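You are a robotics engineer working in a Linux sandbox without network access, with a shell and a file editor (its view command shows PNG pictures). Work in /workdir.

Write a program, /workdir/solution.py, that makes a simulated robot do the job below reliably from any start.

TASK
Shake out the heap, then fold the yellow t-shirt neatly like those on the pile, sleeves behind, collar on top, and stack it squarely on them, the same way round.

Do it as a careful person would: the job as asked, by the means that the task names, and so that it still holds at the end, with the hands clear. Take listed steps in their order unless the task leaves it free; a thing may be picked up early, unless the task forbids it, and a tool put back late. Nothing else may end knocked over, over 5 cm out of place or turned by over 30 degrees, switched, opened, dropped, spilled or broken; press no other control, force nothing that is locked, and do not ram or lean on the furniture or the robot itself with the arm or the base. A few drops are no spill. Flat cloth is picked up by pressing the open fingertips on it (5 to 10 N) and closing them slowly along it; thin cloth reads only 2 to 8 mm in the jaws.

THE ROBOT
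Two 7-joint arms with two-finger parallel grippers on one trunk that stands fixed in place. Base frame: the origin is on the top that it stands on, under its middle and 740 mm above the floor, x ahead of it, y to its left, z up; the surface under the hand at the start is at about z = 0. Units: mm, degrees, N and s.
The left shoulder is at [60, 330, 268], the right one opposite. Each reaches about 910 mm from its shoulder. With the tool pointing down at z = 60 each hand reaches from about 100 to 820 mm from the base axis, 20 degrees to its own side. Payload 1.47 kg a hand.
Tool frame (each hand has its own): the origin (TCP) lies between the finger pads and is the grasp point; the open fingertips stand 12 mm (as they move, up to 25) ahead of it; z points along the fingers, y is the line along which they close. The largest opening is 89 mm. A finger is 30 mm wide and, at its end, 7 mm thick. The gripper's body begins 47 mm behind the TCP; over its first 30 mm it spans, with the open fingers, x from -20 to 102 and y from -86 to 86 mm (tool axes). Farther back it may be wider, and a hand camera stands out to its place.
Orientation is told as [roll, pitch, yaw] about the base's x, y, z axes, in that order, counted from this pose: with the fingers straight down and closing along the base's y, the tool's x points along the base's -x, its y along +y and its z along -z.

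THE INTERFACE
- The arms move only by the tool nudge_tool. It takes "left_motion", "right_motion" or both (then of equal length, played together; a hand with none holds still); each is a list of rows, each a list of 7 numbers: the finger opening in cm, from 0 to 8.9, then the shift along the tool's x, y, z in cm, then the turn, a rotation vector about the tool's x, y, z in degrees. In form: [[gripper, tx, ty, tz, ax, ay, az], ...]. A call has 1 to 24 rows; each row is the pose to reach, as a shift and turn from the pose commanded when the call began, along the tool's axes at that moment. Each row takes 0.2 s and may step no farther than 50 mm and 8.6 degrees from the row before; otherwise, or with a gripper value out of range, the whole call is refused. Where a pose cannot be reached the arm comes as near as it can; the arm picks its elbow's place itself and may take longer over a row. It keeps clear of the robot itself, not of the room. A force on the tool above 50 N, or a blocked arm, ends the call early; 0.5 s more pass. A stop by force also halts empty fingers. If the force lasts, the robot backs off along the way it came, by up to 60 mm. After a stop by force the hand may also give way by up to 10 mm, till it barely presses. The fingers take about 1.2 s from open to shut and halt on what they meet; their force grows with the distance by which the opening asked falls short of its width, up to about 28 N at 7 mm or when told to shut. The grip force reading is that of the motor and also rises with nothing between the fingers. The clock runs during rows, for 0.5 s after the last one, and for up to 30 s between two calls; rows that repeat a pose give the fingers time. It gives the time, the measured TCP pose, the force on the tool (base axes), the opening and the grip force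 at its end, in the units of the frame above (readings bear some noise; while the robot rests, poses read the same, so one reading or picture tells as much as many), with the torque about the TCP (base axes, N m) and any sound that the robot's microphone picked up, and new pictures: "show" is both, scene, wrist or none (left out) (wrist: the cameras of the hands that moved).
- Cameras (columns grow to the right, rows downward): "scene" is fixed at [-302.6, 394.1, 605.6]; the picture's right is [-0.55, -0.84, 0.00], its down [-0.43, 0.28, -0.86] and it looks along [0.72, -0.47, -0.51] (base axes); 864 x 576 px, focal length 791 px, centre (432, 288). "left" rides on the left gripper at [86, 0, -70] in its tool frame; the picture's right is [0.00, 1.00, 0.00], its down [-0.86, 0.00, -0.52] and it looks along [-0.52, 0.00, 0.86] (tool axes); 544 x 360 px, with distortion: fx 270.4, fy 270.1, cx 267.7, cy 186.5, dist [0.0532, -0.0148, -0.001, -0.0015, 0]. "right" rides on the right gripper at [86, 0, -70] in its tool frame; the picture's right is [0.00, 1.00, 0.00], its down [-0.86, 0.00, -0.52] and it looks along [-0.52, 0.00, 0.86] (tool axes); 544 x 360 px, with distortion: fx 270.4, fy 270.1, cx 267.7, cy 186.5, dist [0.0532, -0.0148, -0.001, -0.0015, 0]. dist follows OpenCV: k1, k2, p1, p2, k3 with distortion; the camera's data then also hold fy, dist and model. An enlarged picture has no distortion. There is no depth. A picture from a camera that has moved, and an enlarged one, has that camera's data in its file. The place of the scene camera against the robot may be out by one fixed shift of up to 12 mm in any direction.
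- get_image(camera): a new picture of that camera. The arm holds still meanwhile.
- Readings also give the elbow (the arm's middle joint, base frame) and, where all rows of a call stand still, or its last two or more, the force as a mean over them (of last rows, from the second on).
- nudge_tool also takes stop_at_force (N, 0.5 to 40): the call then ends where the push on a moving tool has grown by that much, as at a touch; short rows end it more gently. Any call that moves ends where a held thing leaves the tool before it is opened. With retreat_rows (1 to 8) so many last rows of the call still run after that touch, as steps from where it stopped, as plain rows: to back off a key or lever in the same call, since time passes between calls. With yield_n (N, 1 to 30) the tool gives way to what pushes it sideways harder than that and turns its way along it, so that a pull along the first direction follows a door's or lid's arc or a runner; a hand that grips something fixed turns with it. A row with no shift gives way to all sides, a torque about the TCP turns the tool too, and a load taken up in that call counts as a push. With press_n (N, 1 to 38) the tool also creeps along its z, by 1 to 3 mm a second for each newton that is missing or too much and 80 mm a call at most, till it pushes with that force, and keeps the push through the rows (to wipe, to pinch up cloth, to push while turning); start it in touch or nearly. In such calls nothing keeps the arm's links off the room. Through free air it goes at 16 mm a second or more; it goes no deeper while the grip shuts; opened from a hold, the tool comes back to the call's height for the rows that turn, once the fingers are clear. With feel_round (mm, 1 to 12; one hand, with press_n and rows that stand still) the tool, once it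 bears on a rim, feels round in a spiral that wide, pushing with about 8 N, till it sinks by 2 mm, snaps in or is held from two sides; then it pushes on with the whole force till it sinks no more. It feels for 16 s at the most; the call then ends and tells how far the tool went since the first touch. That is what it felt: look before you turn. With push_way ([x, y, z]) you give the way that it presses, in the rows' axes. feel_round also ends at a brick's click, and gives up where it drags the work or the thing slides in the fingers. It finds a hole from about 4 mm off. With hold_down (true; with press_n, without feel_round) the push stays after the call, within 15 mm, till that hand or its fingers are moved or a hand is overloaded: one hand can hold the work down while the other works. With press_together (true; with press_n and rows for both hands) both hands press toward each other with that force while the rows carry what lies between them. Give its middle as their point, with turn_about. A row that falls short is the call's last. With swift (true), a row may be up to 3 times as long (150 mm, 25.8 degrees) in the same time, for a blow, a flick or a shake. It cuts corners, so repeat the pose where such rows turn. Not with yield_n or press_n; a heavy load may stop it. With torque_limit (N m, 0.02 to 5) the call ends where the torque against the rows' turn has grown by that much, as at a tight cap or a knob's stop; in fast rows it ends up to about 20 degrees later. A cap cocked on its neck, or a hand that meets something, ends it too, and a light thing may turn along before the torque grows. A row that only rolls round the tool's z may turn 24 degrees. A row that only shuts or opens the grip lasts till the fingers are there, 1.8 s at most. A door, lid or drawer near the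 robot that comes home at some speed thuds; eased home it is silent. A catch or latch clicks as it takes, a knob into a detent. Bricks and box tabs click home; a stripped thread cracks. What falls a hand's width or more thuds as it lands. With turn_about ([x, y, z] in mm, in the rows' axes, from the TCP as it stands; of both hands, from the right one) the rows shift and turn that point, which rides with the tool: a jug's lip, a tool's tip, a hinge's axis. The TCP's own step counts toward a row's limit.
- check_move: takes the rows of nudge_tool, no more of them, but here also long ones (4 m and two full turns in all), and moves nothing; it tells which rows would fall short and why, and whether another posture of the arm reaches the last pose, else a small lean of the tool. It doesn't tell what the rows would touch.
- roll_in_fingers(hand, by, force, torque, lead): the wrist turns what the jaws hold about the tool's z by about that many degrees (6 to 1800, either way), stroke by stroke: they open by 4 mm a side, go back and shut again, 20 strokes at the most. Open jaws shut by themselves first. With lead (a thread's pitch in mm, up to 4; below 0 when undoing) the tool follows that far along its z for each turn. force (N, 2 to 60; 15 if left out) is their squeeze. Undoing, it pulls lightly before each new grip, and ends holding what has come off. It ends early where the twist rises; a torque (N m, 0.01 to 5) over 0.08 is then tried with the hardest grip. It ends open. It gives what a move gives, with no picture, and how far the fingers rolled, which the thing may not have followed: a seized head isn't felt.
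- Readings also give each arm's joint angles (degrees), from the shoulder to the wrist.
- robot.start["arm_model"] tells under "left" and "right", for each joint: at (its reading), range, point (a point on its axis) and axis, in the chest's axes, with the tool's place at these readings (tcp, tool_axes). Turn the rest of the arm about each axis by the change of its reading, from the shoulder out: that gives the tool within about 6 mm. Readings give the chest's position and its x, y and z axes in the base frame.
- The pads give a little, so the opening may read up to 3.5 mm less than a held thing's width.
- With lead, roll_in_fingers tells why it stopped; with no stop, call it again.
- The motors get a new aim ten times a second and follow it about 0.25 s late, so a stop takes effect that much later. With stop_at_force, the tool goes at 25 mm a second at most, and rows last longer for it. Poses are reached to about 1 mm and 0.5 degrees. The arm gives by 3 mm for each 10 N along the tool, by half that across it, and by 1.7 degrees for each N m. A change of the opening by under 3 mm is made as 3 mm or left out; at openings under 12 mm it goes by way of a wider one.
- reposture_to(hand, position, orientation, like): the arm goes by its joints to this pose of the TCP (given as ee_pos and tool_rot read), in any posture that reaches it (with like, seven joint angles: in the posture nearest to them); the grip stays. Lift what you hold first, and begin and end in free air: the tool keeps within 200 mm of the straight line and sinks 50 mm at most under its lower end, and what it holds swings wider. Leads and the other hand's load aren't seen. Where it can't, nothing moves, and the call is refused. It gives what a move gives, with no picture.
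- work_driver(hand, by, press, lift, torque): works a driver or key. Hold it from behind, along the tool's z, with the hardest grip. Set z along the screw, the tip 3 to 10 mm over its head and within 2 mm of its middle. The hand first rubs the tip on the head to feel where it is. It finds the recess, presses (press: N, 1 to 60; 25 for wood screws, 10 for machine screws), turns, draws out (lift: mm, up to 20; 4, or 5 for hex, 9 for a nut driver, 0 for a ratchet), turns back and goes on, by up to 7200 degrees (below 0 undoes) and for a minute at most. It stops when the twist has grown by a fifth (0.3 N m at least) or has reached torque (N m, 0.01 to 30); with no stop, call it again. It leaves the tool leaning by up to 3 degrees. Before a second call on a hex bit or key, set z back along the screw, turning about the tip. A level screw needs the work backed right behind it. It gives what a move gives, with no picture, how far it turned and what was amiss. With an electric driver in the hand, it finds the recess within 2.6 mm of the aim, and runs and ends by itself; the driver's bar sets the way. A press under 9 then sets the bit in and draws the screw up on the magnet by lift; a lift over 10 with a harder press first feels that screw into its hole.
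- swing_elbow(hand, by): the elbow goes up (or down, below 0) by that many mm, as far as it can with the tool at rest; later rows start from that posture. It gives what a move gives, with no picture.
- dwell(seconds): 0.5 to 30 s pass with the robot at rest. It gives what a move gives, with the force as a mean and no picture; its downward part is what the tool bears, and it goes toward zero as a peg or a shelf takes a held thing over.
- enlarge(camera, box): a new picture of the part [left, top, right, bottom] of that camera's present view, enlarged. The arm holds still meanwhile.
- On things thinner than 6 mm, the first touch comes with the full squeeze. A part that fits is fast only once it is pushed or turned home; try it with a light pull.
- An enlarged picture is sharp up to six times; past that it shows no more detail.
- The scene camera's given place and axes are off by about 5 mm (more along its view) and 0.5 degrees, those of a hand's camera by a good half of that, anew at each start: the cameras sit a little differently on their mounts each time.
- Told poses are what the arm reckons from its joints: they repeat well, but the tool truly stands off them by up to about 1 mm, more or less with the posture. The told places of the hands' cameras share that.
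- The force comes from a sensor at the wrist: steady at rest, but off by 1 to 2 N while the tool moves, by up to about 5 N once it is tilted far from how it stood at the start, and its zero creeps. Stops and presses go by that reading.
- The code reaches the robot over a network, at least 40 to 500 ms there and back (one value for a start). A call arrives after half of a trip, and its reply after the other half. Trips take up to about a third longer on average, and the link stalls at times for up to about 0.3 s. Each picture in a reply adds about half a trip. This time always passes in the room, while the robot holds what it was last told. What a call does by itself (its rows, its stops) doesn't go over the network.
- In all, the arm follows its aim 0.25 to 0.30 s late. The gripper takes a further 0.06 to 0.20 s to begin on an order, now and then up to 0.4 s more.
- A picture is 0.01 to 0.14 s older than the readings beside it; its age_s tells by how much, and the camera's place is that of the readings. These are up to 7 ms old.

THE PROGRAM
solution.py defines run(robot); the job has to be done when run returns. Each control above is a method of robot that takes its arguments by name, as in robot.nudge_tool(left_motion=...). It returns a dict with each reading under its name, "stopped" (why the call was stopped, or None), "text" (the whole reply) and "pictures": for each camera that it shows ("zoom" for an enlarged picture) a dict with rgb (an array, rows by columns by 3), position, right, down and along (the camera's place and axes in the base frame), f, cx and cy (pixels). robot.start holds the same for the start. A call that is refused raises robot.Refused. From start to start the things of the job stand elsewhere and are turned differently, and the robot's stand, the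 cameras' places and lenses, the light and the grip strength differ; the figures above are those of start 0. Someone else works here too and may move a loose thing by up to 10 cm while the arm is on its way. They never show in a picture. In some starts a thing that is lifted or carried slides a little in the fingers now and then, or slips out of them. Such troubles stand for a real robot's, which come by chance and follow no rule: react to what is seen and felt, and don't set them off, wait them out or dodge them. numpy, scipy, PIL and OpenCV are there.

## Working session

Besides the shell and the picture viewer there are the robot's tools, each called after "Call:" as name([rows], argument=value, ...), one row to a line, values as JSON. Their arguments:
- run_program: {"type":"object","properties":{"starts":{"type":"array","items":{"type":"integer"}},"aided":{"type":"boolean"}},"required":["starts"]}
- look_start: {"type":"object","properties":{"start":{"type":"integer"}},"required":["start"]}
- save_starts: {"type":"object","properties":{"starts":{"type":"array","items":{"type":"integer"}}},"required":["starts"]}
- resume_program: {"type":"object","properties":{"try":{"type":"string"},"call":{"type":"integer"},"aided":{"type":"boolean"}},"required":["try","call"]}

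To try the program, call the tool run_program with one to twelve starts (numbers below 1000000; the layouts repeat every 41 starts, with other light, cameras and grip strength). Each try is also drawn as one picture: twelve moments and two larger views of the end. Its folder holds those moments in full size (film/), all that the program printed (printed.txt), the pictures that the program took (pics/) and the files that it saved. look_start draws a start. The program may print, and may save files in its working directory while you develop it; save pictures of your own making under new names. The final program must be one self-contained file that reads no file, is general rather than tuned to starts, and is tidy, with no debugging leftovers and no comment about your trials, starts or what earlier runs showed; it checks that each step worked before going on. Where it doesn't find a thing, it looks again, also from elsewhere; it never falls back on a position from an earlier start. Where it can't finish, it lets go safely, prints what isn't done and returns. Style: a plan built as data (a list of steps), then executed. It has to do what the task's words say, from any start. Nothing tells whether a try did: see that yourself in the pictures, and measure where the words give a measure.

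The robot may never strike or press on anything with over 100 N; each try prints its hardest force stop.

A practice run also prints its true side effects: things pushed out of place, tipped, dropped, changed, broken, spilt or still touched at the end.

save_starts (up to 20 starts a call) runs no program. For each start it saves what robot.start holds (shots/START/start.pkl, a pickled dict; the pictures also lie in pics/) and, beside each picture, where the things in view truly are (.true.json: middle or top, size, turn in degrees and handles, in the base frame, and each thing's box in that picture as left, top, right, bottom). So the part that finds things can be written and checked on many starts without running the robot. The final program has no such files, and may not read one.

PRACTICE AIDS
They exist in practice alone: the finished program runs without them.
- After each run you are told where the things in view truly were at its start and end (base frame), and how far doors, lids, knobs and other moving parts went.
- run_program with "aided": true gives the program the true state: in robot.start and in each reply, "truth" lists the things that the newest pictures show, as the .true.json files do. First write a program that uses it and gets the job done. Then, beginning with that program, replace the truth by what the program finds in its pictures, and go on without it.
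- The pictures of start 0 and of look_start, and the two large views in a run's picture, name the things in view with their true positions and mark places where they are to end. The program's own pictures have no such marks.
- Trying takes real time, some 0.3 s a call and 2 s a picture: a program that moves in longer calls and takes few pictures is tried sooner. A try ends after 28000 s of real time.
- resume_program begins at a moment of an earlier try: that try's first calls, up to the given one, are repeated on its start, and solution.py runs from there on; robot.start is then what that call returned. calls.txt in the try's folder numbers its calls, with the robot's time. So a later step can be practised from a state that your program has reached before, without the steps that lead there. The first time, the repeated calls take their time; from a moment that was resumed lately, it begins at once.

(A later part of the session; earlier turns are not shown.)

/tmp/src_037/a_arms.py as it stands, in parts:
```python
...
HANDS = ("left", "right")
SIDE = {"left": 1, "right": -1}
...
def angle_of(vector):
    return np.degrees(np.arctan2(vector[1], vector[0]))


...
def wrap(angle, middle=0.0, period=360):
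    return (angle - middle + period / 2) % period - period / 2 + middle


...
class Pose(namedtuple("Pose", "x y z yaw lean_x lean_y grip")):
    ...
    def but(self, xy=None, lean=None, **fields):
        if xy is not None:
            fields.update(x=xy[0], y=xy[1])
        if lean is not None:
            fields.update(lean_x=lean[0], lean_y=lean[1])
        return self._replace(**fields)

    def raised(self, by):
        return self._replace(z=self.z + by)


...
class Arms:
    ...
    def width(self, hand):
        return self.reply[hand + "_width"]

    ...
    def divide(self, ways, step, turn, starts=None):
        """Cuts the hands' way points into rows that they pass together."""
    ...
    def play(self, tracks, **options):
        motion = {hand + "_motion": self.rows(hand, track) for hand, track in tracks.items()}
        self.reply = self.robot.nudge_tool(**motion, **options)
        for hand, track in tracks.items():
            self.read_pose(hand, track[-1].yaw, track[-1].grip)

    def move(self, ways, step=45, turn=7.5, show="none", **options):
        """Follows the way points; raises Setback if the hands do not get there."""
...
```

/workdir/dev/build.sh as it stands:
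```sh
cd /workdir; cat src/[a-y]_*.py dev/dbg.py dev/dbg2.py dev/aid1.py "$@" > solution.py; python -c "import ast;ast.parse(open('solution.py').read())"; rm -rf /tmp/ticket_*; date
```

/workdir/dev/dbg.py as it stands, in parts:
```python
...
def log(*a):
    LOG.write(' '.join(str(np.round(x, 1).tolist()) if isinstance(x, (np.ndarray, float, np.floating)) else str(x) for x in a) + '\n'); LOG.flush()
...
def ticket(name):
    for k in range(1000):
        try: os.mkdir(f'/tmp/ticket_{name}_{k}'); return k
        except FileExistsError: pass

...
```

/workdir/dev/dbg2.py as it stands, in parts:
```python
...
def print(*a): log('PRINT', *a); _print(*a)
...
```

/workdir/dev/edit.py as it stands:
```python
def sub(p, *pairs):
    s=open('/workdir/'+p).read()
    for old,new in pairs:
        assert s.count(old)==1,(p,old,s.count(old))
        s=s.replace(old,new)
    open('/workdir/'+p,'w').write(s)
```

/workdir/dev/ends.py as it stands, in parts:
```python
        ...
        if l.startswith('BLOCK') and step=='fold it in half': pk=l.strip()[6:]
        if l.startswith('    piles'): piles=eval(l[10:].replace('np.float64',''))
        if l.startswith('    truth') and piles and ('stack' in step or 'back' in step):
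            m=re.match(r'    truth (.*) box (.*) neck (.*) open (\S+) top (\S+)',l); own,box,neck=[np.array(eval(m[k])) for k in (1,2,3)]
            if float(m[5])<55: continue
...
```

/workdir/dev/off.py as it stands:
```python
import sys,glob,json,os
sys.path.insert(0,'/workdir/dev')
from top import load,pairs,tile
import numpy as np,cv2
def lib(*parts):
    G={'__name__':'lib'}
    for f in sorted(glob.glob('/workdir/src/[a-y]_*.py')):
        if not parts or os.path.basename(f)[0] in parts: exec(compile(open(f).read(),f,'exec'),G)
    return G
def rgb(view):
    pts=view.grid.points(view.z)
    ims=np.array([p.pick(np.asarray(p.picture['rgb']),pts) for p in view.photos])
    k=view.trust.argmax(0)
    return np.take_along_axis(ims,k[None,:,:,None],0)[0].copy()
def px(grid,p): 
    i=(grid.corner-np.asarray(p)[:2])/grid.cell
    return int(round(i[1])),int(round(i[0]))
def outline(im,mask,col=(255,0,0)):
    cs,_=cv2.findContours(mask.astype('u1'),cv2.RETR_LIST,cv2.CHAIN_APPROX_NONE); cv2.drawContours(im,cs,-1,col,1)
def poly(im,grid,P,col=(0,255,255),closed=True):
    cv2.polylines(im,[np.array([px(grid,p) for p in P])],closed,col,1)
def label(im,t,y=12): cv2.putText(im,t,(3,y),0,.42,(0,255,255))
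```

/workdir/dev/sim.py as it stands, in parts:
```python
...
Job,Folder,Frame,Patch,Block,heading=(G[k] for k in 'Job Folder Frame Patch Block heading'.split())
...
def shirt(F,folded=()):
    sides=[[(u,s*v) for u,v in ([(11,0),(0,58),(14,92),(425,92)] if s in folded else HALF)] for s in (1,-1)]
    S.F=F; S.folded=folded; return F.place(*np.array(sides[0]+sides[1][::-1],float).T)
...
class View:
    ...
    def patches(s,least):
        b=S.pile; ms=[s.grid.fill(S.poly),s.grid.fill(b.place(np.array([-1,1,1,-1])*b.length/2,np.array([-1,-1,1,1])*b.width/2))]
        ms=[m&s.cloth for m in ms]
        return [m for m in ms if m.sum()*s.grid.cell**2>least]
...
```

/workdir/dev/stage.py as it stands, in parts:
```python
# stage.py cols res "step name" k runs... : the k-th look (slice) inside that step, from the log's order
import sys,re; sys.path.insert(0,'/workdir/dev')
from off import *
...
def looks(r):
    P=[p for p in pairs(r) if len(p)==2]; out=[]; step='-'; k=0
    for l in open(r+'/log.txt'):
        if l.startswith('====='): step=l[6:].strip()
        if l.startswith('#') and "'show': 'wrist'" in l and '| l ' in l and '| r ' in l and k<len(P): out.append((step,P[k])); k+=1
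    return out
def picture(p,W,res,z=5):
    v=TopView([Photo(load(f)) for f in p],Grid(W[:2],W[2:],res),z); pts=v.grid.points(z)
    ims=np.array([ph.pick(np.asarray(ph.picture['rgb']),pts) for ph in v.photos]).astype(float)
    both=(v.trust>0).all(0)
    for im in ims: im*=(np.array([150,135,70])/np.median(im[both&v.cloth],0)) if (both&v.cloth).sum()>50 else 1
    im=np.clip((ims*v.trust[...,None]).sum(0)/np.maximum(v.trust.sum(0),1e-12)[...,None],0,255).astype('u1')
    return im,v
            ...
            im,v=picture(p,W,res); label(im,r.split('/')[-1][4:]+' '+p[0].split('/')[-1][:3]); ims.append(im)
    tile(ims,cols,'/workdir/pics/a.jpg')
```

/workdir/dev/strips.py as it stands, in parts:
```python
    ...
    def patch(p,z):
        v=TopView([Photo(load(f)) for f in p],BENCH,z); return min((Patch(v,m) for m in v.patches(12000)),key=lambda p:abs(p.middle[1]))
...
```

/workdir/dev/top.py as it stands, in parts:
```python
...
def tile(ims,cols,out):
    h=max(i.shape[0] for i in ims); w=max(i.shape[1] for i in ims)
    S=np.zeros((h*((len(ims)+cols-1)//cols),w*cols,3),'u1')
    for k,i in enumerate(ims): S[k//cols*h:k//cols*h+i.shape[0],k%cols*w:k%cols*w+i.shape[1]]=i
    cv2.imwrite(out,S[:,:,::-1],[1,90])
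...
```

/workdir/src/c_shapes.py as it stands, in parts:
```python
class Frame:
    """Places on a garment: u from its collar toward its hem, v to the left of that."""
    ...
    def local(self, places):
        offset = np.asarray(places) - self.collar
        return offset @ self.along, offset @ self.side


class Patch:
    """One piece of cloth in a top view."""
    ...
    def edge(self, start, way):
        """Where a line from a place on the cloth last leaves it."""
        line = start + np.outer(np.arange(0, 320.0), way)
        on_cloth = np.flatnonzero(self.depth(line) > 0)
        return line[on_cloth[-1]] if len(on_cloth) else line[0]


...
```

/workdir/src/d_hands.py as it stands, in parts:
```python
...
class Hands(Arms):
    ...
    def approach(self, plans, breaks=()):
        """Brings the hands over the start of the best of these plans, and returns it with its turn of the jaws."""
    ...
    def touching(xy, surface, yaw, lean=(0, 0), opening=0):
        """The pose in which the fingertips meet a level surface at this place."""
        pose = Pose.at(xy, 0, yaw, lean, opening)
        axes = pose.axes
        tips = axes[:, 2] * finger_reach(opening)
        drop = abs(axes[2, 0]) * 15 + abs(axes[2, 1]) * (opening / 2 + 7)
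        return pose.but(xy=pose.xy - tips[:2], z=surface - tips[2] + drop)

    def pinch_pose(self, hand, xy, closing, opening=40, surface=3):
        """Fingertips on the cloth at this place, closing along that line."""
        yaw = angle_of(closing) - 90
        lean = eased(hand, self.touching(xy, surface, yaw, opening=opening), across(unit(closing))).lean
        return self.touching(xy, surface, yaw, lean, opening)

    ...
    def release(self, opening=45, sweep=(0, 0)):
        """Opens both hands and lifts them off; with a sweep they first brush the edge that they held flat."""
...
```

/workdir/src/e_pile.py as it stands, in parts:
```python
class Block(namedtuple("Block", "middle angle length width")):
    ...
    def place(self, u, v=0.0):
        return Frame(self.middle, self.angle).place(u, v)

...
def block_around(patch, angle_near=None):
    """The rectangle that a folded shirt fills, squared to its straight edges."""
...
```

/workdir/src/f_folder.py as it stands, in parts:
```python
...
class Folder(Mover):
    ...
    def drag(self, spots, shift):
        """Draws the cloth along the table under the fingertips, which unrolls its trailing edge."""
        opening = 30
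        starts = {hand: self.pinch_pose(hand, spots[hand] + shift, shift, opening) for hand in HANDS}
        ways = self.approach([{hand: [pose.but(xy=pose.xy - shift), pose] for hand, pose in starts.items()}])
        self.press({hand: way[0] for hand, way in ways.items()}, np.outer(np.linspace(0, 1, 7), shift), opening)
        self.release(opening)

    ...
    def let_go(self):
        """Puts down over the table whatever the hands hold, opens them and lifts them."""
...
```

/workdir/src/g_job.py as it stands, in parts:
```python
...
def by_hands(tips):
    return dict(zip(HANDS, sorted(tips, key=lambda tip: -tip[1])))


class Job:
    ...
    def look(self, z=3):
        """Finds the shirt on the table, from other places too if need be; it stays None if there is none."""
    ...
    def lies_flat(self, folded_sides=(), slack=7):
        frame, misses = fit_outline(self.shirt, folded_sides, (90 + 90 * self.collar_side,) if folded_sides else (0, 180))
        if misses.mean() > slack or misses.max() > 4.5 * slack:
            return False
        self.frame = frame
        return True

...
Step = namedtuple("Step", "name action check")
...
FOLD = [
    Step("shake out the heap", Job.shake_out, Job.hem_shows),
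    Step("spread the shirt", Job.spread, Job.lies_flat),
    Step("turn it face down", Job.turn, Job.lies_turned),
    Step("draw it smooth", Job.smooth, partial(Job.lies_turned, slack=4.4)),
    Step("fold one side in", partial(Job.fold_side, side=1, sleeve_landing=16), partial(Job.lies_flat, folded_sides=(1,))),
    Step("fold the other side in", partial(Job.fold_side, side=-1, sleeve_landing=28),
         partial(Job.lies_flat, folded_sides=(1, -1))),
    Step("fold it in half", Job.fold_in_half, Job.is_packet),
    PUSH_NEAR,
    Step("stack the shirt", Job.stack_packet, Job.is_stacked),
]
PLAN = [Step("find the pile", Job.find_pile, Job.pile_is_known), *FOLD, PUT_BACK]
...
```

```bash
cd /workdir && cat > dev/skew.py <<'EOF'
import sys,re; sys.path.insert(0,'/workdir/dev')
from stage import *
ims=[]
for r in sys.argv[1:]:
    L=looks(r); P=[x for x in L if 'stack' in x[0]]
    if not P: continue
    step=''; T={}; piles=None; W=[]
    for l in open(r+'/log.txt'):
        if l.startswith('====='): step=l[6:].strip()
        if l.startswith('FIT (1, -1)'): fit=l
        if 'press_n' in l and step=='fold it in half': W=re.findall(r' w([\d.]+)',l)
        if l.startswith('    piles'): piles=eval(l[10:].replace('np.float64',''))
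        if l.startswith('    truth'):
            m=re.match(r'    truth (.*) box (.*) neck (.*) open (\S+) top (\S+)',l); T[step]=[np.array(eval(m[k])) for k in (1,2,3)]+[piles]
    im,v=picture(P[-1][1],(60,380,-150,150),1.0,22); patch=Patch(v,v.patches(12000)[0]); b=block_around(patch,0); fr=Frame(b.middle,b.angle)
    st=np.linspace(-65,65,14)
    sides=[np.degrees(np.polyfit(st,[fr.local(patch.edge(fr.place(u),s*fr.side))[1] for u in st],1)[0])+b.angle for s in (1,-1)]
    fold=-np.degrees(np.polyfit(st,[fr.local(patch.edge(fr.place(0,u),fr.along))[0] for u in st],1)[0])+b.angle
    n0=T['fold the other side in'][2]; own,box,n1,_=T['fold it in half']
    f=box[np.argsort(-box[:,0])[:2]].mean(0); axis=wrap(angle_of(f-n1))
    own,box,n2,piles=T['stack the shirt']; c,a=piles[0]; pf=Frame(c[:2],a); u,w=pf.local(box[:,:2]); k=np.argsort(-u)[:2]; k=k[np.argsort(w[k])]
    nu,nv=pf.local(n2[:2]); sg=1 if abs(a)<90 else -1
    print(r[5:].ljust(12),'fit %5.1f'%wrap(float(fit.split(']')[1].split()[0]),0,180),'neck',n0[:2],'->',n1[:2],'w',W,'| block %5.1f sides %5.1f %5.1f fold %5.1f axis %5.1f len %3.0f | pile: fold %5.1f axis %5.1f  u %4.0f..%4.0f'%(b.angle,*sides,fold,axis,b.length,-sg*np.degrees((u[k[1]]-u[k[0]])/(w[k[1]]-w[k[0]])),sg*np.degrees((w[k].mean()-nv)/(u[k].mean()-nu)),nu,u[k].mean()))
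    im=np.clip((im.astype(float)-40)*1.6,0,255).astype('u1'); label(im,r[5:]); ims.append(im)
tile(ims,6,'/workdir/pics/a.jpg')
EOF
python dev/skew.py runs/038_start{1,5,6,7,13,20,21} runs/039_start{2,6,7,13,20,22} runs/038_start{8,10,11,27,28} runs/039_start{8,11,17,18,27}
```

```text
038_start1   fit  -0.1 neck [91. -8.] -> [116. -18.] w ['4.8', '4.8'] | block  -1.1 sides  -2.2   0.0 fold   1.0 axis   0.8 len 214 | pile: fold   1.1 axis  -0.1  u -109.. 110
038_start5   fit  -0.1 neck [101.   5.] -> [118.   4.] w ['3.6', '4.0'] | block  -0.8 sides  -1.2  -0.4 fold  -0.3 axis   1.4 len 208 | pile: fold  -0.6 axis   4.1  u  -93.. 113
038_start6   fit  -4.1 neck [111.   6.] -> [116.   8.] w ['5.2', '3.1'] | block  -4.8 sides  -4.5  -5.0 fold  -4.0 axis  -2.3 len 218 | pile: fold  -1.8 axis  -1.5  u  -96.. 110
038_start7   fit  -0.7 neck [92. -3.] -> [114.  -4.] w ['6.0', '4.0'] | block  -3.2 sides  -5.2  -1.2 fold   3.9 axis  -0.4 len 221 | pile: fold  -2.3 axis  -5.3  u  -93.. 125
038_start13  fit  -3.7 neck [114.   1.] -> [118.   0.] w ['4.7', '2.3'] | block   1.6 sides   7.4  -3.9 fold  -0.4 axis   1.6 len 217 | pile: fold  -3.2 axis   2.9  u -101.. 113
038_start20  fit   0.9 neck [92. -7.] -> [118.  -8.] w ['6.0', '3.7'] | block   1.6 sides   1.3   2.1 fold   5.2 axis   1.1 len 211 | pile: fold  -1.4 axis  -3.5  u  -91.. 114
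038_start21  fit  -0.7 neck [ 93. -12.] -> [114.  -9.] w ['4.1', '4.4'] | block  -2.3 sides  -3.2  -1.5 fold  -0.6 axis   1.6 len 209 | pile: fold  -0.3 axis   2.7  u -111.. 109
039_start2   fit   1.5 neck [ 97. -35.] -> [124. -29.] w ['4.4', '4.8'] | block  -0.1 sides  -0.5   0.8 fold  -1.2 axis   6.3 len 207 | pile: fold  -0.9 axis   6.2  u  -98.. 114
039_start6   fit  -2.6 neck [98. 21.] -> [122.  33.] w ['4.8', '4.4'] | block  -3.4 sides  -4.9  -1.5 fold  -0.3 axis  -7.8 len 209 | pile: fold  -4.3 axis -12.4  u  -85.. 112
039_start7   fit  -1.5 neck [98. 13.] -> [121.   5.] w ['4.0', '4.0'] | block  -2.0 sides  -2.4  -1.7 fold   2.0 axis  -2.7 len 217 | pile: fold   1.0 axis  -0.4  u  -82.. 125
039_start13  fit  -1.1 neck [106. -16.] -> [122. -14.] w ['3.9', '3.1'] | block   0.5 sides   1.9  -1.1 fold   3.1 axis   3.2 len 207 | pile: fold  -0.6 axis   1.0  u  -86.. 114
039_start20  fit   0.3 neck [95.  4.] -> [120.   6.] w ['3.9', '6.4'] | block  -0.4 sides  -0.5  -0.2 fold   1.4 axis  -1.0 len 211 | pile: fold  -1.3 axis   1.0  u  -88.. 117
039_start22  fit   0.7 neck [95. -9.] -> [117.   7.] w ['4.0', '2.5'] | block   0.1 sides  -0.3   1.1 fold   3.2 axis  -2.0 len 213 | pile: fold  -2.6 axis  -8.9  u  -93.. 116
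038_start8   fit  -0.6 neck [514.   8.] -> [127.  18.] w ['4.4', '2.5'] | block  -0.8 sides   0.2  -1.7 fold   2.9 axis  -4.9 len 214 | pile: fold  -2.3 axis  -7.8  u  -94.. 103
038_start10  fit  -0.8 neck [513.   1.] -> [95.  2.] w ['3.7', '3.7'] | block   1.3 sides   1.7   0.9 fold   1.9 axis  -0.6 len 224 | pile: fold  -1.1 axis  -1.2  u -105.. 103
038_start11  fit  -0.3 neck [516.  -1.] -> [127.   3.] w ['2.8', '0.8'] | block  -1.8 sides  -2.7  -0.9 fold   2.0 axis   2.3 len 207 | pile: fold  -1.8 axis   9.9  u  -95..  96
038_start27  fit   1.1 neck [513.   7.] -> [140.   4.] w ['3.6', '2.1'] | block   1.5 sides   2.9   0.1 fold   4.6 axis  -2.3 len 214 | pile: fold   0.8 axis  -0.9  u -102.. 105
038_start28  fit  -1.2 neck [514.  -1.] -> [101.   4.] w ['4.3', '3.7'] | block   0.5 sides   1.7  -0.6 fold   1.5 axis  -2.3 len 225 | pile: fold   1.5 axis  -1.7  u -103.. 105
039_start8   fit   3.2 neck [494.  32.] -> [152.  16.] w ['4.0', '2.1'] | block   2.4 sides   2.5   2.3 fold   8.0 axis   0.5 len 207 | pile: fold  -2.4 axis  -2.9  u  -97..  98
039_start11  fit  -1.5 neck [500.  -6.] -> [131.   9.] w ['1.6', '2.0'] | block  -0.5 sides  -2.7   1.8 fold  -2.6 axis  -7.2 len 214 | pile: fold  -0.4 axis  -3.7  u  -92..  96
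039_start17  fit   0.7 neck [499.   6.] -> [110.  -4.] w ['3.6', '3.6'] | block  -0.6 sides  -0.5  -0.5 fold   1.6 axis   1.4 len 216 | pile: fold  -1.5 axis   1.4  u  -89.. 101
039_start18  fit  -0.8 neck [494. -18.] -> [117. -28.] w ['3.5', '2.0'] | block   2.5 sides  -1.9   6.9 fold  -0.1 axis   2.9 len 214 | pile: fold  -0.9 axis   1.7  u  -86.. 107
039_start27  fit  -0.6 neck [499.  12.] -> [146.  18.] w ['2.7', '1.5'] | block   1.7 sides   1.9   1.5 fold   4.1 axis  -8.7 len 205 | pile: fold  -1.4 axis  -4.1  u  -95..  99
```

View /workdir/pics/a.jpg

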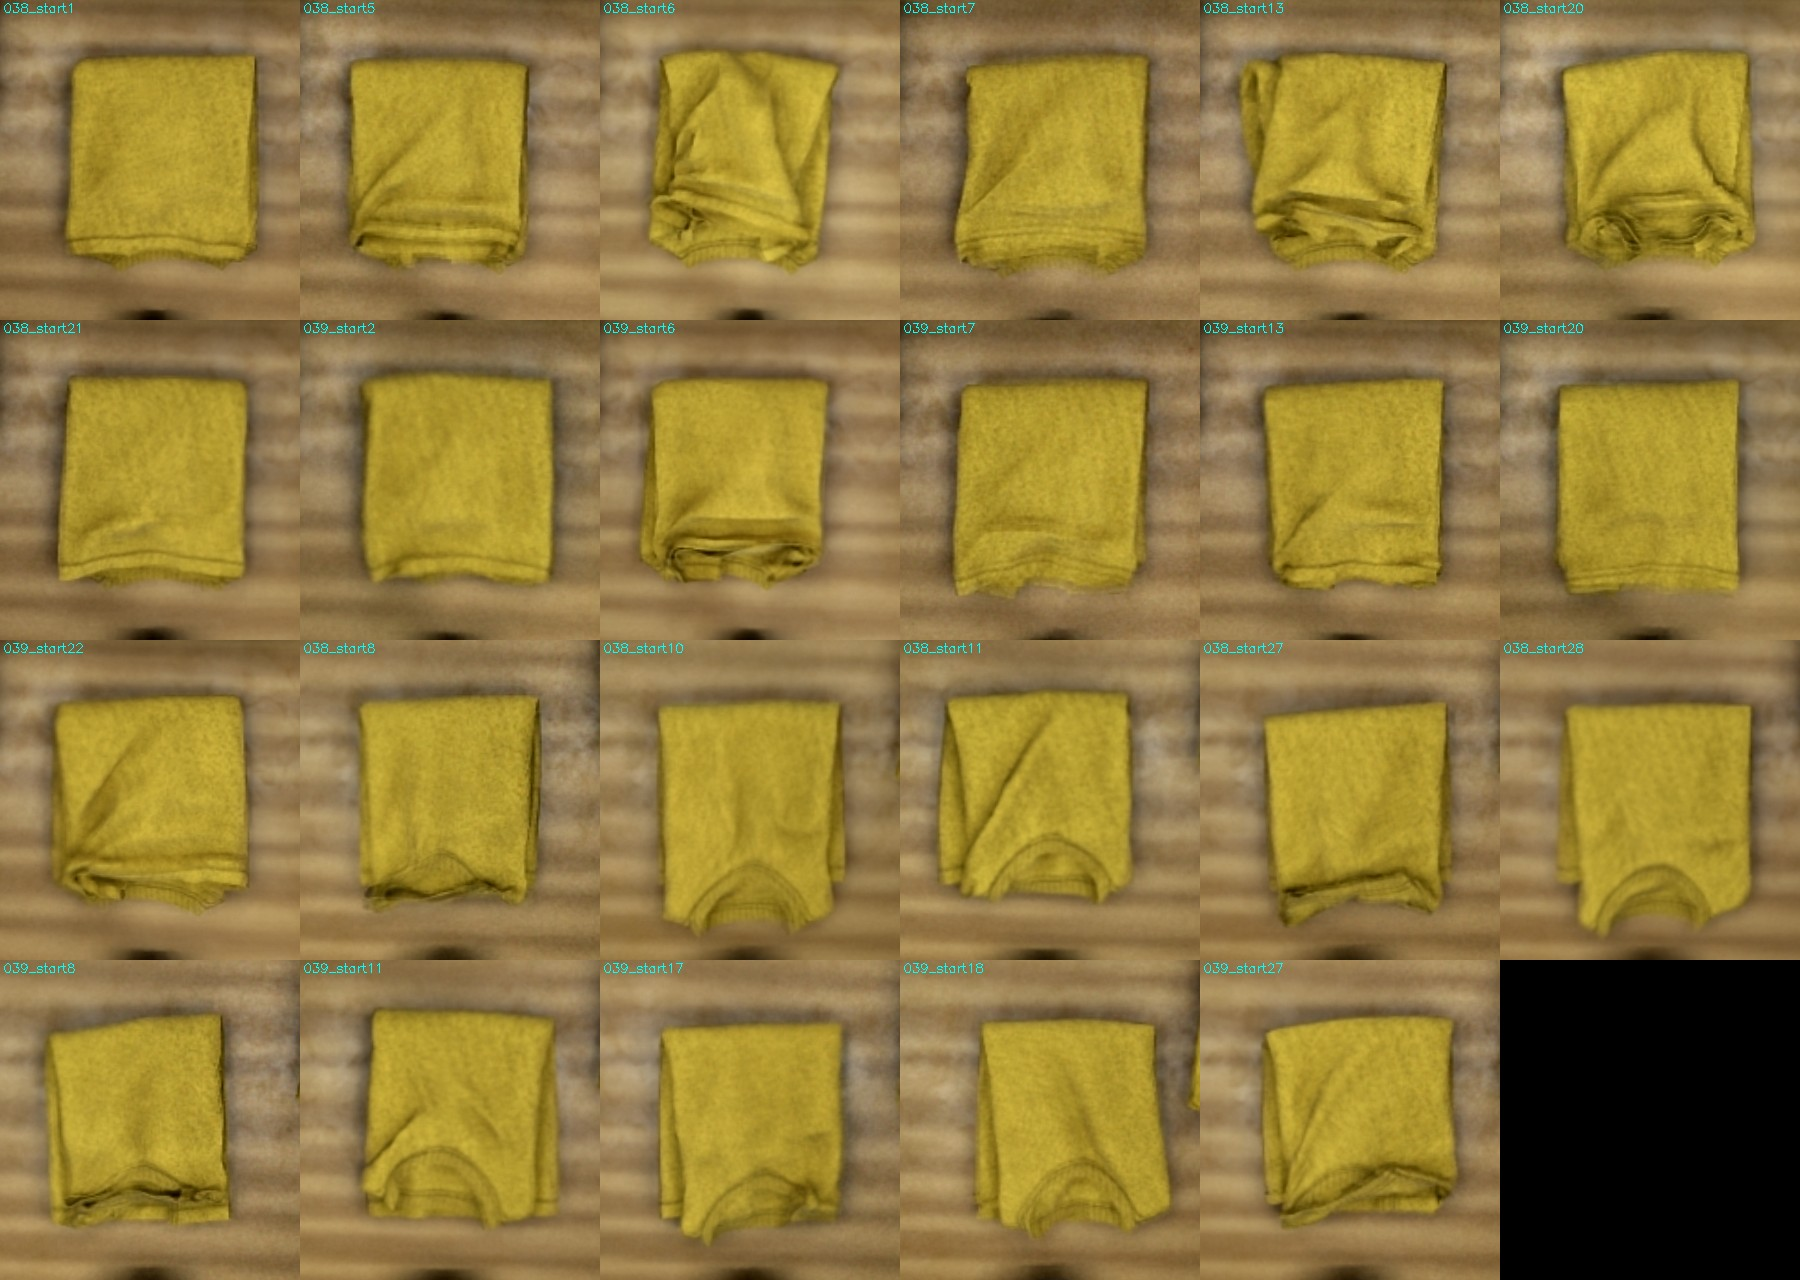

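```bash
cd /workdir && cat dev/edit.py && grep -h "press_n" runs/039_start{20,17,18}/log.txt | cut -c1-260 | sed -E 's/ e-?[0-9]+ j[-0-9,]+//g'; cat dev/simall.sh; sed -n 1,80p dev/sim.py
```

```text
def sub(p, *pairs):
    s=open('/workdir/'+p).read()
    for old,new in pairs:
        assert s.count(old)==1,(p,old,s.count(old))
        s=s.replace(old,new)
    open('/workdir/'+p,'w').write(s)
#14 [138s t=25.8] nudge {'press_n': 7}  | l [298, 98, 30] [0, 0, -149] F[0.2, -1.0, 7.1] w7.1 | r [139, -8, 27] [0, 1, -149] F[0.2, -0.8, 5.4] w6.4
#29 [486s t=58.4] nudge {'press_n': 7}  | l [247, 156, 27] [0, 0, 92] F[-2.2, -0.6, 6.9] w3.7 | r [256, -106, 27] [0, 0, -88] F[-1.8, 0.5, 7.3] w3.2
#40 [642s t=83.0] nudge {'press_n': 7}  | l [377, 172, 29] [0, 0, 92] F[-1.4, -0.4, 7.1] w5.3 | r [388, -181, 29] [0, 0, 92] F[-1.2, -1.0, 6.8] w6.4
#55 [892s t=115.1] nudge {'press_n': 7}  | l [398, 145, 27] [0, 0, 94] F[-1.5, -0.9, 9.9] w5.3 | r [414, -121, 27] [0, 0, 94] F[1.5, -0.4, 5.1] w3.7
#66 [1046s t=142.4] nudge {'press_n': 7}  | l [136, 99, 27] [0, 0, -90] F[2.1, -0.7, 7.1] w30.8 | r [136, -105, 27] [0, 0, -90] F[2.0, 0.0, 7.0] w29.9
#74 [1099s t=158.3] nudge {'press_n': 7}  | l [492, 128, 27] [0, 0, 180] F[-0.6, 0.9, 6.0] w2.3 | r [213, 169, 29] [0, 0, 180] F[0.2, 0.6, 6.5] w4.8
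#83 [1175s t=177.6] nudge {'press_n': 7}  | l [203, -163, 31] [0, 0, 0] F[0.3, -1.4, 6.6] w5.3 | r [491, -132, 27] [0, 0, -179] F[-0.4, -1.8, 6.4] w3.2
#93 [1247s t=198.3] nudge {'press_n': 7}  | l [494, 74, 30] [-6, 0, -90] F[0.5, -0.5, 6.3] w3.9 | r [492, -65, 33] [6, 0, 91] F[1.7, 0.0, 5.8] w6.4
#15 [77s t=26.9] nudge {'press_n': 7}  | l [315, 4, 30] [0, 0, -149] F[-0.6, 0.5, 7.3] w6.8 | r [152, -100, 27] [0, 0, -149] F[0.5, -0.9, 5.0] w5.6
#30 [434s t=61.5] nudge {'press_n': 7}  | l [248, 144, 27] [0, 0, 92] F[-2.4, -0.1, 8.2] w3.6 | r [258, -113, 27] [0, 0, -88] F[-2.2, 0.0, 7.6] w3.2
#41 [665s t=91.5] nudge {'press_n': 7}  | l [378, 165, 30] [0, 0, 86] F[-1.2, -0.9, 6.8] w7.6 | r [355, -179, 30] [0, 0, 86] F[1.3, 0.3, 5.7] w6.8
#53 [931s t=121.6] nudge {'press_n': 7}  | l [494, 85, 28] [0, 0, 180] F[-0.5, 1.2, 7.0] w7.2 | r [140, 82, 29] [0, 0, 179] F[0.4, -1.5, 6.6] w8.0
#66 [1213s t=151.4] nudge {'press_n': 7}  | l [282, 131, 27] [0, 0, 86] F[-2.0, -0.2, 7.1] w4.0 | r [265, -131, 27] [0, 0, -94] F[-2.4, -1.1, 10.6] w3.6
#77 [1330s t=176.7] nudge {'press_n': 7}  | l [110, -132, 27] [0, 0, -178] F[0.3, -1.1, 4.4] w2.4 | r [408, -162, 27] [0, 0, -179] F[0.0, -2.6, 7.9] w4.0
#87 [1434s t=202.1] nudge {'press_n': 7}  | l [110, 130, 30] [0, -18, 180] F[0.6, 0.8, 4.1] w3.2 | r [398, 172, 29] [0, 0, -180] F[0.2, 1.4, 6.7] w5.2
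#97 [1521s t=224.9] nudge {'press_n': 7}  | l [466, 70, 30] [-6, 0, -89] F[0.7, 0.4, 5.1] w3.6 | r [455, -69, 30] [6, 0, 91] F[1.6, -0.4, 7.0] w3.6
#14 [75s t=27.3] nudge {'press_n': 7}  | l [312, 56, 27] [0, 0, -149] F[-0.9, 1.4, 6.5] w6.1 | r [153, -46, 30] [0, 1, -149] F[-0.1, 0.3, 7.5] w6.7
#29 [444s t=63.2] nudge {'press_n': 7}  | l [275, 110, 27] [0, 0, 89] F[-2.0, 0.2, 7.3] w5.2 | r [271, -140, 27] [0, 0, -90] F[-0.9, 1.2, 8.0] w5.2
#40 [595s t=90.2] nudge {'press_n': 7}  | l [102, -128, 27] [0, 0, 178] F[0.4, -1.2, 5.2] w2.9 | r [371, -175, 28] [0, 0, 178] F[-1.2, -1.7, 9.9] w5.2
#50 [717s t=115.9] nudge {'press_n': 7}  | l [112, 124, 29] [0, -16, 179] F[0.8, 2.2, 7.9] w3.5 | r [393, 152, 30] [0, 0, 179] F[-0.7, 1.3, 6.8] w6.1
#60 [820s t=139.0] nudge {'press_n': 7}  | l [465, 52, 31] [-6, 0, -91] F[1.7, 0.9, 6.8] w3.5 | r [455, -86, 30] [6, 0, 89] F[1.1, -0.2, 5.3] w2.0
cd /workdir
CASES=${CASES:-"4 151,-535,9 up;8 66,-511,8 down;9 176,-593,17 up;0 305,506,182 up;1 279,573,214 down;2 386,479,147 down"}
IFS=';'; for c in $CASES; do IFS=' '; set -- $c; python dev/sim.py $1 $2 $3 >/dev/null; echo "--- $c"; grep -E "$PAT" /tmp/f_start$1/log.txt | cut -c1-${W:-200}; done
# sim.py START "x,y,angle" up|down : the whole plan on the kinematic stand-in, with drawn shapes for the shirt
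import sys,os,glob,time; sys.path.insert(0,'/workdir/dev')
from fake import *
st=int(sys.argv[1]); x,y,a=eval(sys.argv[2]); S=NS(up=sys.argv[3]=='up',poly=None)
os.makedirs(f'/tmp/f_start{st}',exist_ok=True); os.chdir(f'/tmp/f_start{st}'); open('log.txt','w')
G={'__name__':'sol'}; Fake.G=G
for f in sorted(glob.glob('/workdir/src/[a-y]_*.py')): exec(compile(open(f).read(),f,'exec'),G)
Job,Folder,Frame,Patch,Block,heading=(G[k] for k in 'Job Folder Frame Patch Block heading'.split())
S.pile=Block(np.array([x,y],float),a,215,174)
HALF=[(11,0),(0,58),(36,143),(135,205),(190,180),(185,161),(425,161)]
def shirt(F,folded=()):
    sides=[[(u,s*v) for u,v in ([(11,0),(0,58),(14,92),(425,92)] if s in folded else HALF)] for s in (1,-1)]
    S.F=F; S.folded=folded; return F.place(*np.array(sides[0]+sides[1][::-1],float).T)
def box(x0,x1,y0,y1): return np.array([(x0,y0),(x1,y0),(x1,y1),(x0,y1)],float)
S.poly=Frame((230,40 if y>0 else -10),30).place(*np.array([(-115,0),(-50,75),(50,75),(115,0),(50,-75),(-50,-75)],float).T)
def after(name,f):
    o=getattr(Folder,name)
    def g(s,*a,**k): r=o(s,*a,**k); f(r,*a,**k); return r
    setattr(Folder,name,g)
def sl(r,p,tips,d):
    S.poly=box(215,505,-160,160) if d>0 else box(155,440,-160,160)
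    if hasattr(S,'F'): S.up=False
after('shake_by_sleeves',sl)
after('shake_by_hem',lambda r,p,d,**k:setattr(S,'poly',shirt(Frame((508,0),180) if d<0 else Frame((135,0),0))))
after('drag',lambda r,*a:setattr(S,'poly',shirt(Frame((85,0),0))))
def tq(r,p,tips):
    a,b=sorted(r.values(),key=lambda p:p[0]); s=-np.sign(a[1]); S.poly=np.array([a+[-24,-10*s],b+[24,-10*s],b+[-10,200*s],a+[10,200*s]])
after('turn_by_sleeves',tq)
def fo(r,fl,way,surface,draw=0,tilt=0):
    c=fl[0].crease-draw*way+13*way
    if abs(way[1])>.7: S.poly=shirt(S.F,S.folded+(int(np.sign(-way@S.F.side)),))
    else: S.poly=box(c[0]-224,c[0],-92,92)
after('fold',fo)
after('push',lambda r,*a:r and setattr(S,'pile',r._replace(length=215,width=174)))
class View:
    def __init__(s,photos,grid,z=3): s.grid=grid; s.photos=photos; s.cloth=np.ones(grid.x.shape,bool)
    def patches(s,least):
        b=S.pile; ms=[s.grid.fill(S.poly),s.grid.fill(b.place(np.array([-1,1,1,-1])*b.length/2,np.array([-1,-1,1,1])*b.width/2))]
        ms=[m&s.cloth for m in ms]
        return [m for m in ms if m.sum()*s.grid.cell**2>least]
G['table_end']=lambda p:480 if y>0 else 330
def ca(r,*a): S.poly=box(900,901,0,1)
after('carry',ca)
G['TopView']=View; G['Photo']=lambda p:p
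G['collar_lines']=lambda p,b:[3,1] if abs(G['wrap'](b.angle-S.pile.angle))<90 else [1,3]
Job.shows_front=lambda j:S.up
for f in ('dbg','dbg2'): exec(compile(open(f'/workdir/dev/{f}.py').read(),f,'exec'),G)
if 'PILE' in os.environ:
    G['PLAN'][:]=[s for s in G['PLAN'] if 'pile' in s.name]; Job.is_packet=lambda j:True; G['MOST_SETBACKS']=1
    G['PLAN'].insert(2,G['Step']('stack',lambda j:(ca(0),j.look_at_stack()),lambda j:True))
G['Spy'].shirt=lambda s:None
G['run'](Fake(st,[pairs('/workdir/runs/011_start4')[1]]))
```

```bash
cd /workdir && PYTHONPATH=dev python - <<'EOF'
from edit import sub
sub('src/f_folder.py',('''        opening = 30
        starts = {hand: self.pinch_pose(hand, spots[hand] + shift, shift, opening) for hand in HANDS}
        ways = self.approach([{hand: [pose.but(xy=pose.xy - shift), pose] for hand, pose in starts.items()}])
''','''        opening = 30
        ends = [{hand: self.pinch_pose(hand, spots[hand] + shift, heading(SIDE[hand] * line), opening) for hand in HANDS}
                for line in (90, 45, 135, 0)]
        ways = self.approach([{hand: [pose.but(xy=pose.xy - shift), pose] for hand, pose in poses.items()} for poses in ends])
'''))
EOF
cat > dev/e_pinch.py <<'EOF'

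VARS = {'base': (0, 40, 32, 7, 0, 1), 't13': (13, 40, 32, 7, 0, 1), 'f15': (0, 40, 32, 15, 0, 1), 'big': (0, 60, 50, 7, 0, 1),
        'slow': (0, 40, 32, 7, 1, 1), 'inside': (0, 40, 50, 9, 0, 0)}
def trial(job, name):
    tilt, opening, inner, force, slow, sl = VARS[name]
    H, frame = job.hands, job.frame
    way = frame.along * job.collar_side
    edges = by_hands(job.shirt.edge(frame.place(200, v), -way) for v in (70, -70))
    slide = way * opening / 2 * sl
    plan = {}
    for h in HANDS:
        spot = edges[h] + (inner - opening / 2) * way; yaw = angle_of(way) - 90
        plan[h] = [H.touching(spot, 8, yaw, -tilt * way, opening), H.touching(spot + slide + 40 * way, 85, yaw), H.touching(spot + slide, 9, yaw)]
    ways = H.approach([plan])
    H.move({h: [w[0].raised(25), w[0].raised(4)] for h, w in ways.items()}, step=35)
    if slow: rows = [(s * (opening - g) / opening, g) for g in range(opening - 4, 11, -4) for s in (slide, slide)] + [(slide, 0)] * 2
    else: rows = [(k * slide, 0) for k in (0.3, 0.65, 1, 1)]
    H.play({h: [H.pose[h]] * 2 + [H.pose[h].but(xy=H.pose[h].xy + s, grip=g) for s, g in rows] for h in HANDS}, press_n=force)
    w0 = [H.width(h) for h in HANDS]; z = [H.reply[h + '_ee_pos'][2] for h in HANDS]
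    H.play(H.divide({h: w[1:2] for h, w in ways.items()}, 25, 7), show='wrist')
    log('TRIAL', name, w0, [H.width(h) for h in HANDS], z, H.robot.n)
    H.move({h: w[2:] for h, w in ways.items()}, step=25)
    H.release(36, -30 * way)
    job.look(8); job.lies_flat((1, -1), 100)
def trials(job):
    k = ticket('A' if job.collar_side < 0 else 'B'); names = list(VARS)
    order = [(k + d) % 6 for d in (0, 1, 5, 2, 4, 3)]
    for i in order:
        log('=====', 'trial', names[i])
        try: trial(job, names[i])
        except Setback as e: log('SETBACK', e); job.hands.let_go(); job.look(8)
PLAN[7:] = [Step('trials', trials, lambda j: True)]
FOLD[6:] = PLAN[7:]
PUSH_NEAR = None
MOST_SETBACKS = 3
EOF
PAT='why|PRINT|FAILED|room |Error|END|LEFT|smooth' bash dev/simall.sh; grep -A8 "== draw" /tmp/f_start0/log.txt | cut -c1-250; bash dev/build.sh dev/e_pinch.py
```

```text
--- 4 151,-535,9 up
===== draw it smooth
CHECK draw it smooth ok
END
--- 8 66,-511,8 down
===== draw it smooth
CHECK draw it smooth ok
    room -13 [(0, 'right', 'rear', -13, [4, 0], [-81, -531, 20, -352, 0, 0, 72], [-118, -13, -10, 174, -7, 19, 52])]
    swing room -13 [-101.0, -24.0, 0.0, 111.0, 7.0, 120.0, -165.0] [-117.0, -26.0, -0.0, 152.0, -9.0, 71.0, 59.0]
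END
--- 9 176,-593,17 up
===== draw it smooth
CHECK draw it smooth ok
END
--- 0 305,506,182 up
===== draw it smooth
CHECK draw it smooth ok
END
--- 1 279,573,214 down
===== draw it smooth
CHECK draw it smooth ok
END
--- 2 386,479,147 down
===== draw it smooth
CHECK draw it smooth ok
END
===== draw it smooth
    rooms [23] 0.0s
#67 [1s t=112.6] nudge {'swift': True}  | l [185, 105, 113] [0, 0, 0] F[0.0, 0.0, 0.0] w30.0 e42 j75,-35,-16,167,-13,47,-110 | r [185, -105, 113] [0, 0, -180] F[0.0, 0.0, 0.0] w30.0 e-49 j43,-36,21,167,16,48,49
#68 [1s t=113.9] nudge   | l [185, 105, 32] [0, 0, 0] F[0.0, 0.0, 0.0] w30.0 e71 j77,-15,-20,172,-13,23,-110 | r [185, -105, 32] [0, 0, -180] F[0.0, 0.0, 0.0] w30.0 e21 j40,-15,26,171,17,23,50
#69 [1s t=116.4] nudge {'press_n': 7}  | l [135, 105, 32] [0, 0, 0] F[0.0, 0.0, 0.0] w30.0 e64 j81,-19,-13,175,-11,24,-101 | r [135, -105, 32] [0, 0, -180] F[0.0, 0.0, 0.0] w30.0 e1 j50,-21,30,175,24,25,56
#70 [1s t=117.3] nudge   | l [135, 105, 32] [0, 0, 0] F[0.0, 0.0, 0.0] w30.0 e64 j81,-19,-13,175,-11,24,-101 | r [135, -105, 32] [0, 0, -180] F[0.0, 0.0, 0.0] w30.0 e1 j50,-21,30,175,24,25,56
#71 [1s t=118.8] nudge   | l [135, 105, 117] [0, 0, 0] F[0.0, 0.0, 0.0] w30.0 e46 j81,-41,-11,171,-10,50,-101 | r [135, -105, 117] [0, 0, -180] F[0.0, 0.0, 0.0] w30.0 e-63 j51,-43,24,170,21,53,56
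#73 [1s t=122.3] nudge {'show': 'wrist', 'swift': True}  | l [330, 110, 440] [0, 26, 0] F[0.0, 0.0, 0.0] w89.0 e102 j84,-4,-52,84,12,120,-143 | r [330, -110, 440] [0, 26, 0] F[0.0, 0.0, 0.0] w89.0 e101 j80,-4,-48,84,12,120,-144
LOOK [301.8, 0.0] 138967
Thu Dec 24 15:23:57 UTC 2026
```

Call:
run_program(starts=[0,3,6,12,19,22,9,10,11,16,23,27], aided=true)

```text
start 0: the program ran to its end; ended at 380 s after 160 calls; force stops 0; side effects: none; picture: runs/040_start0/film.png
truly, at the start (base frame, mm): yellow t-shirt middle [227.0, 42.0, 32.0], its own corners (two of the hem, then the upper outer ends) [[223.0, 121.0, 1.0], [232.0, 49.0, 1.0], [129.0, -7.0, 1.0], [304.0, 97.0, 1.0]], the middle of its top edge [205.0, -42.0, 5.0], 20% lying open; folded yellow t-shirt middle [305.0, 506.0, 31.0], turned -88.0 degrees; folded yellow t-shirt middle [315.0, 511.0, 10.0], turned -91.0 degrees
truly, at the end (base frame, mm): yellow t-shirt middle [340.0, 14.0, 8.0], its own corners (two of the hem, then the upper outer ends) [[549.0, 45.0, 11.0], [557.0, -32.0, 9.0], [250.0, -20.0, 15.0], [242.0, -10.0, 10.0]], the middle of its top edge [140.0, 10.0, 2.0], 50% lying open

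start 3: the program ran to its end; ended at 350 s after 164 calls; force stops 0; side effects: none; picture: runs/040_start3/film.png
truly, at the start (base frame, mm): yellow t-shirt middle [227.0, 42.0, 32.0], its own corners (two of the hem, then the upper outer ends) [[223.0, 121.0, 1.0], [232.0, 49.0, 1.0], [129.0, -7.0, 1.0], [304.0, 97.0, 1.0]], the middle of its top edge [205.0, -42.0, 5.0], 20% lying open; folded yellow t-shirt middle [350.0, 562.0, 31.0], turned -105.0 degrees; folded yellow t-shirt middle [359.0, 562.0, 10.0], turned -107.0 degrees
truly, at the end (base frame, mm): yellow t-shirt middle [350.0, -2.0, 8.0], its own corners (two of the hem, then the upper outer ends) [[560.0, 47.0, 32.0], [575.0, -27.0, 4.0], [281.0, -41.0, 29.0], [282.0, -3.0, 8.0]], the middle of its top edge [149.0, -22.0, 2.0], 51% lying open

start 6: the program ran to its end; ended at 372 s after 160 calls; force stops 0; side effects: none; picture: runs/040_start6/film.png
truly, at the start (base frame, mm): yellow t-shirt middle [227.0, 42.0, 32.0], its own corners (two of the hem, then the upper outer ends) [[223.0, 121.0, 1.0], [232.0, 49.0, 1.0], [129.0, -7.0, 1.0], [304.0, 97.0, 1.0]], the middle of its top edge [205.0, -42.0, 5.0], 20% lying open; folded yellow t-shirt middle [288.0, 511.0, 31.0], turned -63.0 degrees; folded yellow t-shirt middle [295.0, 516.0, 10.0], turned -66.0 degrees
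truly, at the end (base frame, mm): yellow t-shirt middle [326.0, 5.0, 9.0], its own corners (two of the hem, then the upper outer ends) [[540.0, 42.0, 20.0], [540.0, -27.0, 3.0], [230.0, 0.0, 28.0], [216.0, 18.0, 7.0]], the middle of its top edge [128.0, -7.0, 2.0], 52% lying open
draw it smooth: it has not come out right

start 12: the program ran to its end; ended at 312 s after 162 calls; force stops 0; side effects: none; picture: runs/040_start12/film.png
truly, at the start (base frame, mm): yellow t-shirt middle [227.0, 42.0, 32.0], its own corners (two of the hem, then the upper outer ends) [[223.0, 121.0, 1.0], [232.0, 49.0, 1.0], [129.0, -7.0, 1.0], [304.0, 97.0, 1.0]], the middle of its top edge [205.0, -42.0, 5.0], 20% lying open; folded yellow t-shirt middle [386.0, 494.0, 31.0], turned -123.0 degrees; folded yellow t-shirt middle [394.0, 496.0, 10.0], turned -125.0 degrees
truly, at the end (base frame, mm): yellow t-shirt middle [338.0, 2.0, 9.0], its own corners (two of the hem, then the upper outer ends) [[537.0, 7.0, 5.0], [550.0, -36.0, 5.0], [262.0, -25.0, 26.0], [237.0, 65.0, 21.0]], the middle of its top edge [139.0, 10.0, 2.0], 49% lying open

start 19: the program ran to its end; ended at 263 s after 132 calls; force stops 0; side effects: none; picture: runs/040_start19/film.png
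truly, at the start (base frame, mm): yellow t-shirt middle [227.0, 42.0, 32.0], its own corners (two of the hem, then the upper outer ends) [[223.0, 121.0, 1.0], [232.0, 49.0, 1.0], [129.0, -7.0, 1.0], [304.0, 97.0, 1.0]], the middle of its top edge [205.0, -42.0, 5.0], 20% lying open; folded yellow t-shirt middle [361.0, 521.0, 31.0], turned -86.0 degrees; folded yellow t-shirt middle [373.0, 528.0, 10.0], turned -89.0 degrees
truly, at the end (base frame, mm): yellow t-shirt middle [360.0, 5.0, 8.0], its own corners (two of the hem, then the upper outer ends) [[581.0, 35.0, 18.0], [572.0, -62.0, 11.0], [287.0, 15.0, 27.0], [286.0, 8.0, 11.0]], the middle of its top edge [158.0, 17.0, 2.0], 55% lying open
draw it smooth: it has not come out right

start 22: the program ran to its end; ended at 154 s after 74 calls; force stops 0; side effects: none; picture: runs/040_start22/film.png
truly, at the start (base frame, mm): yellow t-shirt middle [227.0, 42.0, 32.0], its own corners (two of the hem, then the upper outer ends) [[223.0, 121.0, 1.0], [232.0, 49.0, 1.0], [129.0, -7.0, 1.0], [304.0, 97.0, 1.0]], the middle of its top edge [205.0, -42.0, 5.0], 20% lying open; folded yellow t-shirt middle [348.0, 547.0, 31.0], turned -114.0 degrees
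truly, at the end (base frame, mm): yellow t-shirt middle [374.0, 11.0, 5.0], its own corners (two of the hem, then the upper outer ends) [[589.0, 180.0, 2.0], [598.0, -101.0, 6.0], [294.0, -217.0, 15.0], [261.0, 205.0, 7.0]], the middle of its top edge [179.0, 1.0, 2.0], 88% lying open
turn it face down: it has not come out right
spread the shirt: out of reach
spread the shirt: out of reach
Not done: shake out the heap
Not done: spread the shirt
Not done: turn it face down
Not done: draw it smooth
Not done: fold one side in
Not done: fold the other side in
Not done: trials

start 9: the program ran to its end; ended at 377 s after 162 calls; force stops 0; side effects: none; picture: runs/040_start9/film.png
truly, at the start (base frame, mm): yellow t-shirt middle [241.0, 2.0, 32.0], its own corners (two of the hem, then the upper outer ends) [[237.0, 81.0, 1.0], [246.0, 9.0, 1.0], [143.0, -47.0, 1.0], [318.0, 57.0, 1.0]], the middle of its top edge [219.0, -82.0, 5.0], 21% lying open
truly, at the end (base frame, mm): yellow t-shirt middle [333.0, -7.0, 8.0], its own corners (two of the hem, then the upper outer ends) [[112.0, -49.0, 19.0], [107.0, 23.0, 18.0], [400.0, 6.0, 16.0], [435.0, -12.0, 9.0]], the middle of its top edge [515.0, 2.0, -4.0], 51% lying open

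start 10: the program ran to its end; ended at 400 s after 163 calls; force stops 0; side effects: none; picture: runs/040_start10/film.png
truly, at the start (base frame, mm): yellow t-shirt middle [241.0, 2.0, 32.0], its own corners (two of the hem, then the upper outer ends) [[237.0, 81.0, 1.0], [246.0, 9.0, 1.0], [143.0, -47.0, 1.0], [318.0, 57.0, 1.0]], the middle of its top edge [219.0, -82.0, 5.0], 21% lying open
truly, at the end (base frame, mm): yellow t-shirt middle [319.0, 6.0, 7.0], its own corners (two of the hem, then the upper outer ends) [[92.0, -36.0, 15.0], [98.0, 39.0, 19.0], [430.0, 77.0, 16.0], [414.0, 12.0, 13.0]], the middle of its top edge [506.0, 0.0, 1.0], 53% lying open

start 11: the program ran to its end; ended at 340 s after 161 calls; force stops 0; side effects: none; picture: runs/040_start11/film.png
truly, at the start (base frame, mm): yellow t-shirt middle [241.0, -48.0, 32.0], its own corners (two of the hem, then the upper outer ends) [[237.0, 31.0, 1.0], [246.0, -41.0, 1.0], [143.0, -97.0, 1.0], [318.0, 7.0, 1.0]], the middle of its top edge [219.0, -132.0, 5.0], 21% lying open
truly, at the end (base frame, mm): yellow t-shirt middle [359.0, -33.0, 7.0], its own corners (two of the hem, then the upper outer ends) [[144.0, -57.0, 22.0], [145.0, 6.0, 25.0], [423.0, -26.0, 23.0], [471.0, -7.0, 9.0]], the middle of its top edge [511.0, -31.0, -32.0], 48% lying open

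start 16: the program ran to its end; ended at 409 s after 167 calls; force stops 0; side effects: none; picture: runs/040_start16/film.png
truly, at the start (base frame, mm): yellow t-shirt middle [241.0, 2.0, 32.0], its own corners (two of the hem, then the upper outer ends) [[237.0, 81.0, 1.0], [246.0, 9.0, 1.0], [143.0, -47.0, 1.0], [318.0, 57.0, 1.0]], the middle of its top edge [219.0, -82.0, 5.0], 21% lying open
truly, at the end (base frame, mm): yellow t-shirt middle [315.0, 7.0, 8.0], its own corners (two of the hem, then the upper outer ends) [[93.0, -17.0, 16.0], [98.0, 43.0, 16.0], [381.0, 30.0, 21.0], [387.0, -10.0, 12.0]], the middle of its top edge [506.0, -2.0, 2.0], 50% lying open
draw it smooth: it has not come out right

start 23: the program ran to its end; ended at 387 s after 164 calls; force stops 0; side effects: none; picture: runs/040_start23/film.png
truly, at the start (base frame, mm): yellow t-shirt middle [241.0, -48.0, 32.0], its own corners (two of the hem, then the upper outer ends) [[237.0, 31.0, 1.0], [246.0, -41.0, 1.0], [143.0, -97.0, 1.0], [318.0, 7.0, 1.0]], the middle of its top edge [219.0, -132.0, 5.0], 21% lying open
truly, at the end (base frame, mm): yellow t-shirt middle [311.0, -5.0, 7.0], its own corners (two of the hem, then the upper outer ends) [[86.0, -28.0, 16.0], [87.0, 28.0, 17.0], [381.0, 16.0, 20.0], [390.0, -18.0, 10.0]], the middle of its top edge [502.0, -8.0, 2.0], 53% lying open

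start 27: the program ran to its end; ended at 416 s after 159 calls; force stops 0; side effects: none; picture: runs/040_start27/film.png
truly, at the start (base frame, mm): yellow t-shirt middle [241.0, 2.0, 32.0], its own corners (two of the hem, then the upper outer ends) [[237.0, 81.0, 1.0], [246.0, 9.0, 1.0], [143.0, -47.0, 1.0], [318.0, 57.0, 1.0]], the middle of its top edge [219.0, -82.0, 5.0], 21% lying open
truly, at the end (base frame, mm): yellow t-shirt middle [320.0, 4.0, 8.0], its own corners (two of the hem, then the upper outer ends) [[117.0, 0.0, 19.0], [93.0, 51.0, 19.0], [397.0, -4.0, 22.0], [417.0, -56.0, 14.0]], the middle of its top edge [505.0, 12.0, 2.0], 52% lying open
```

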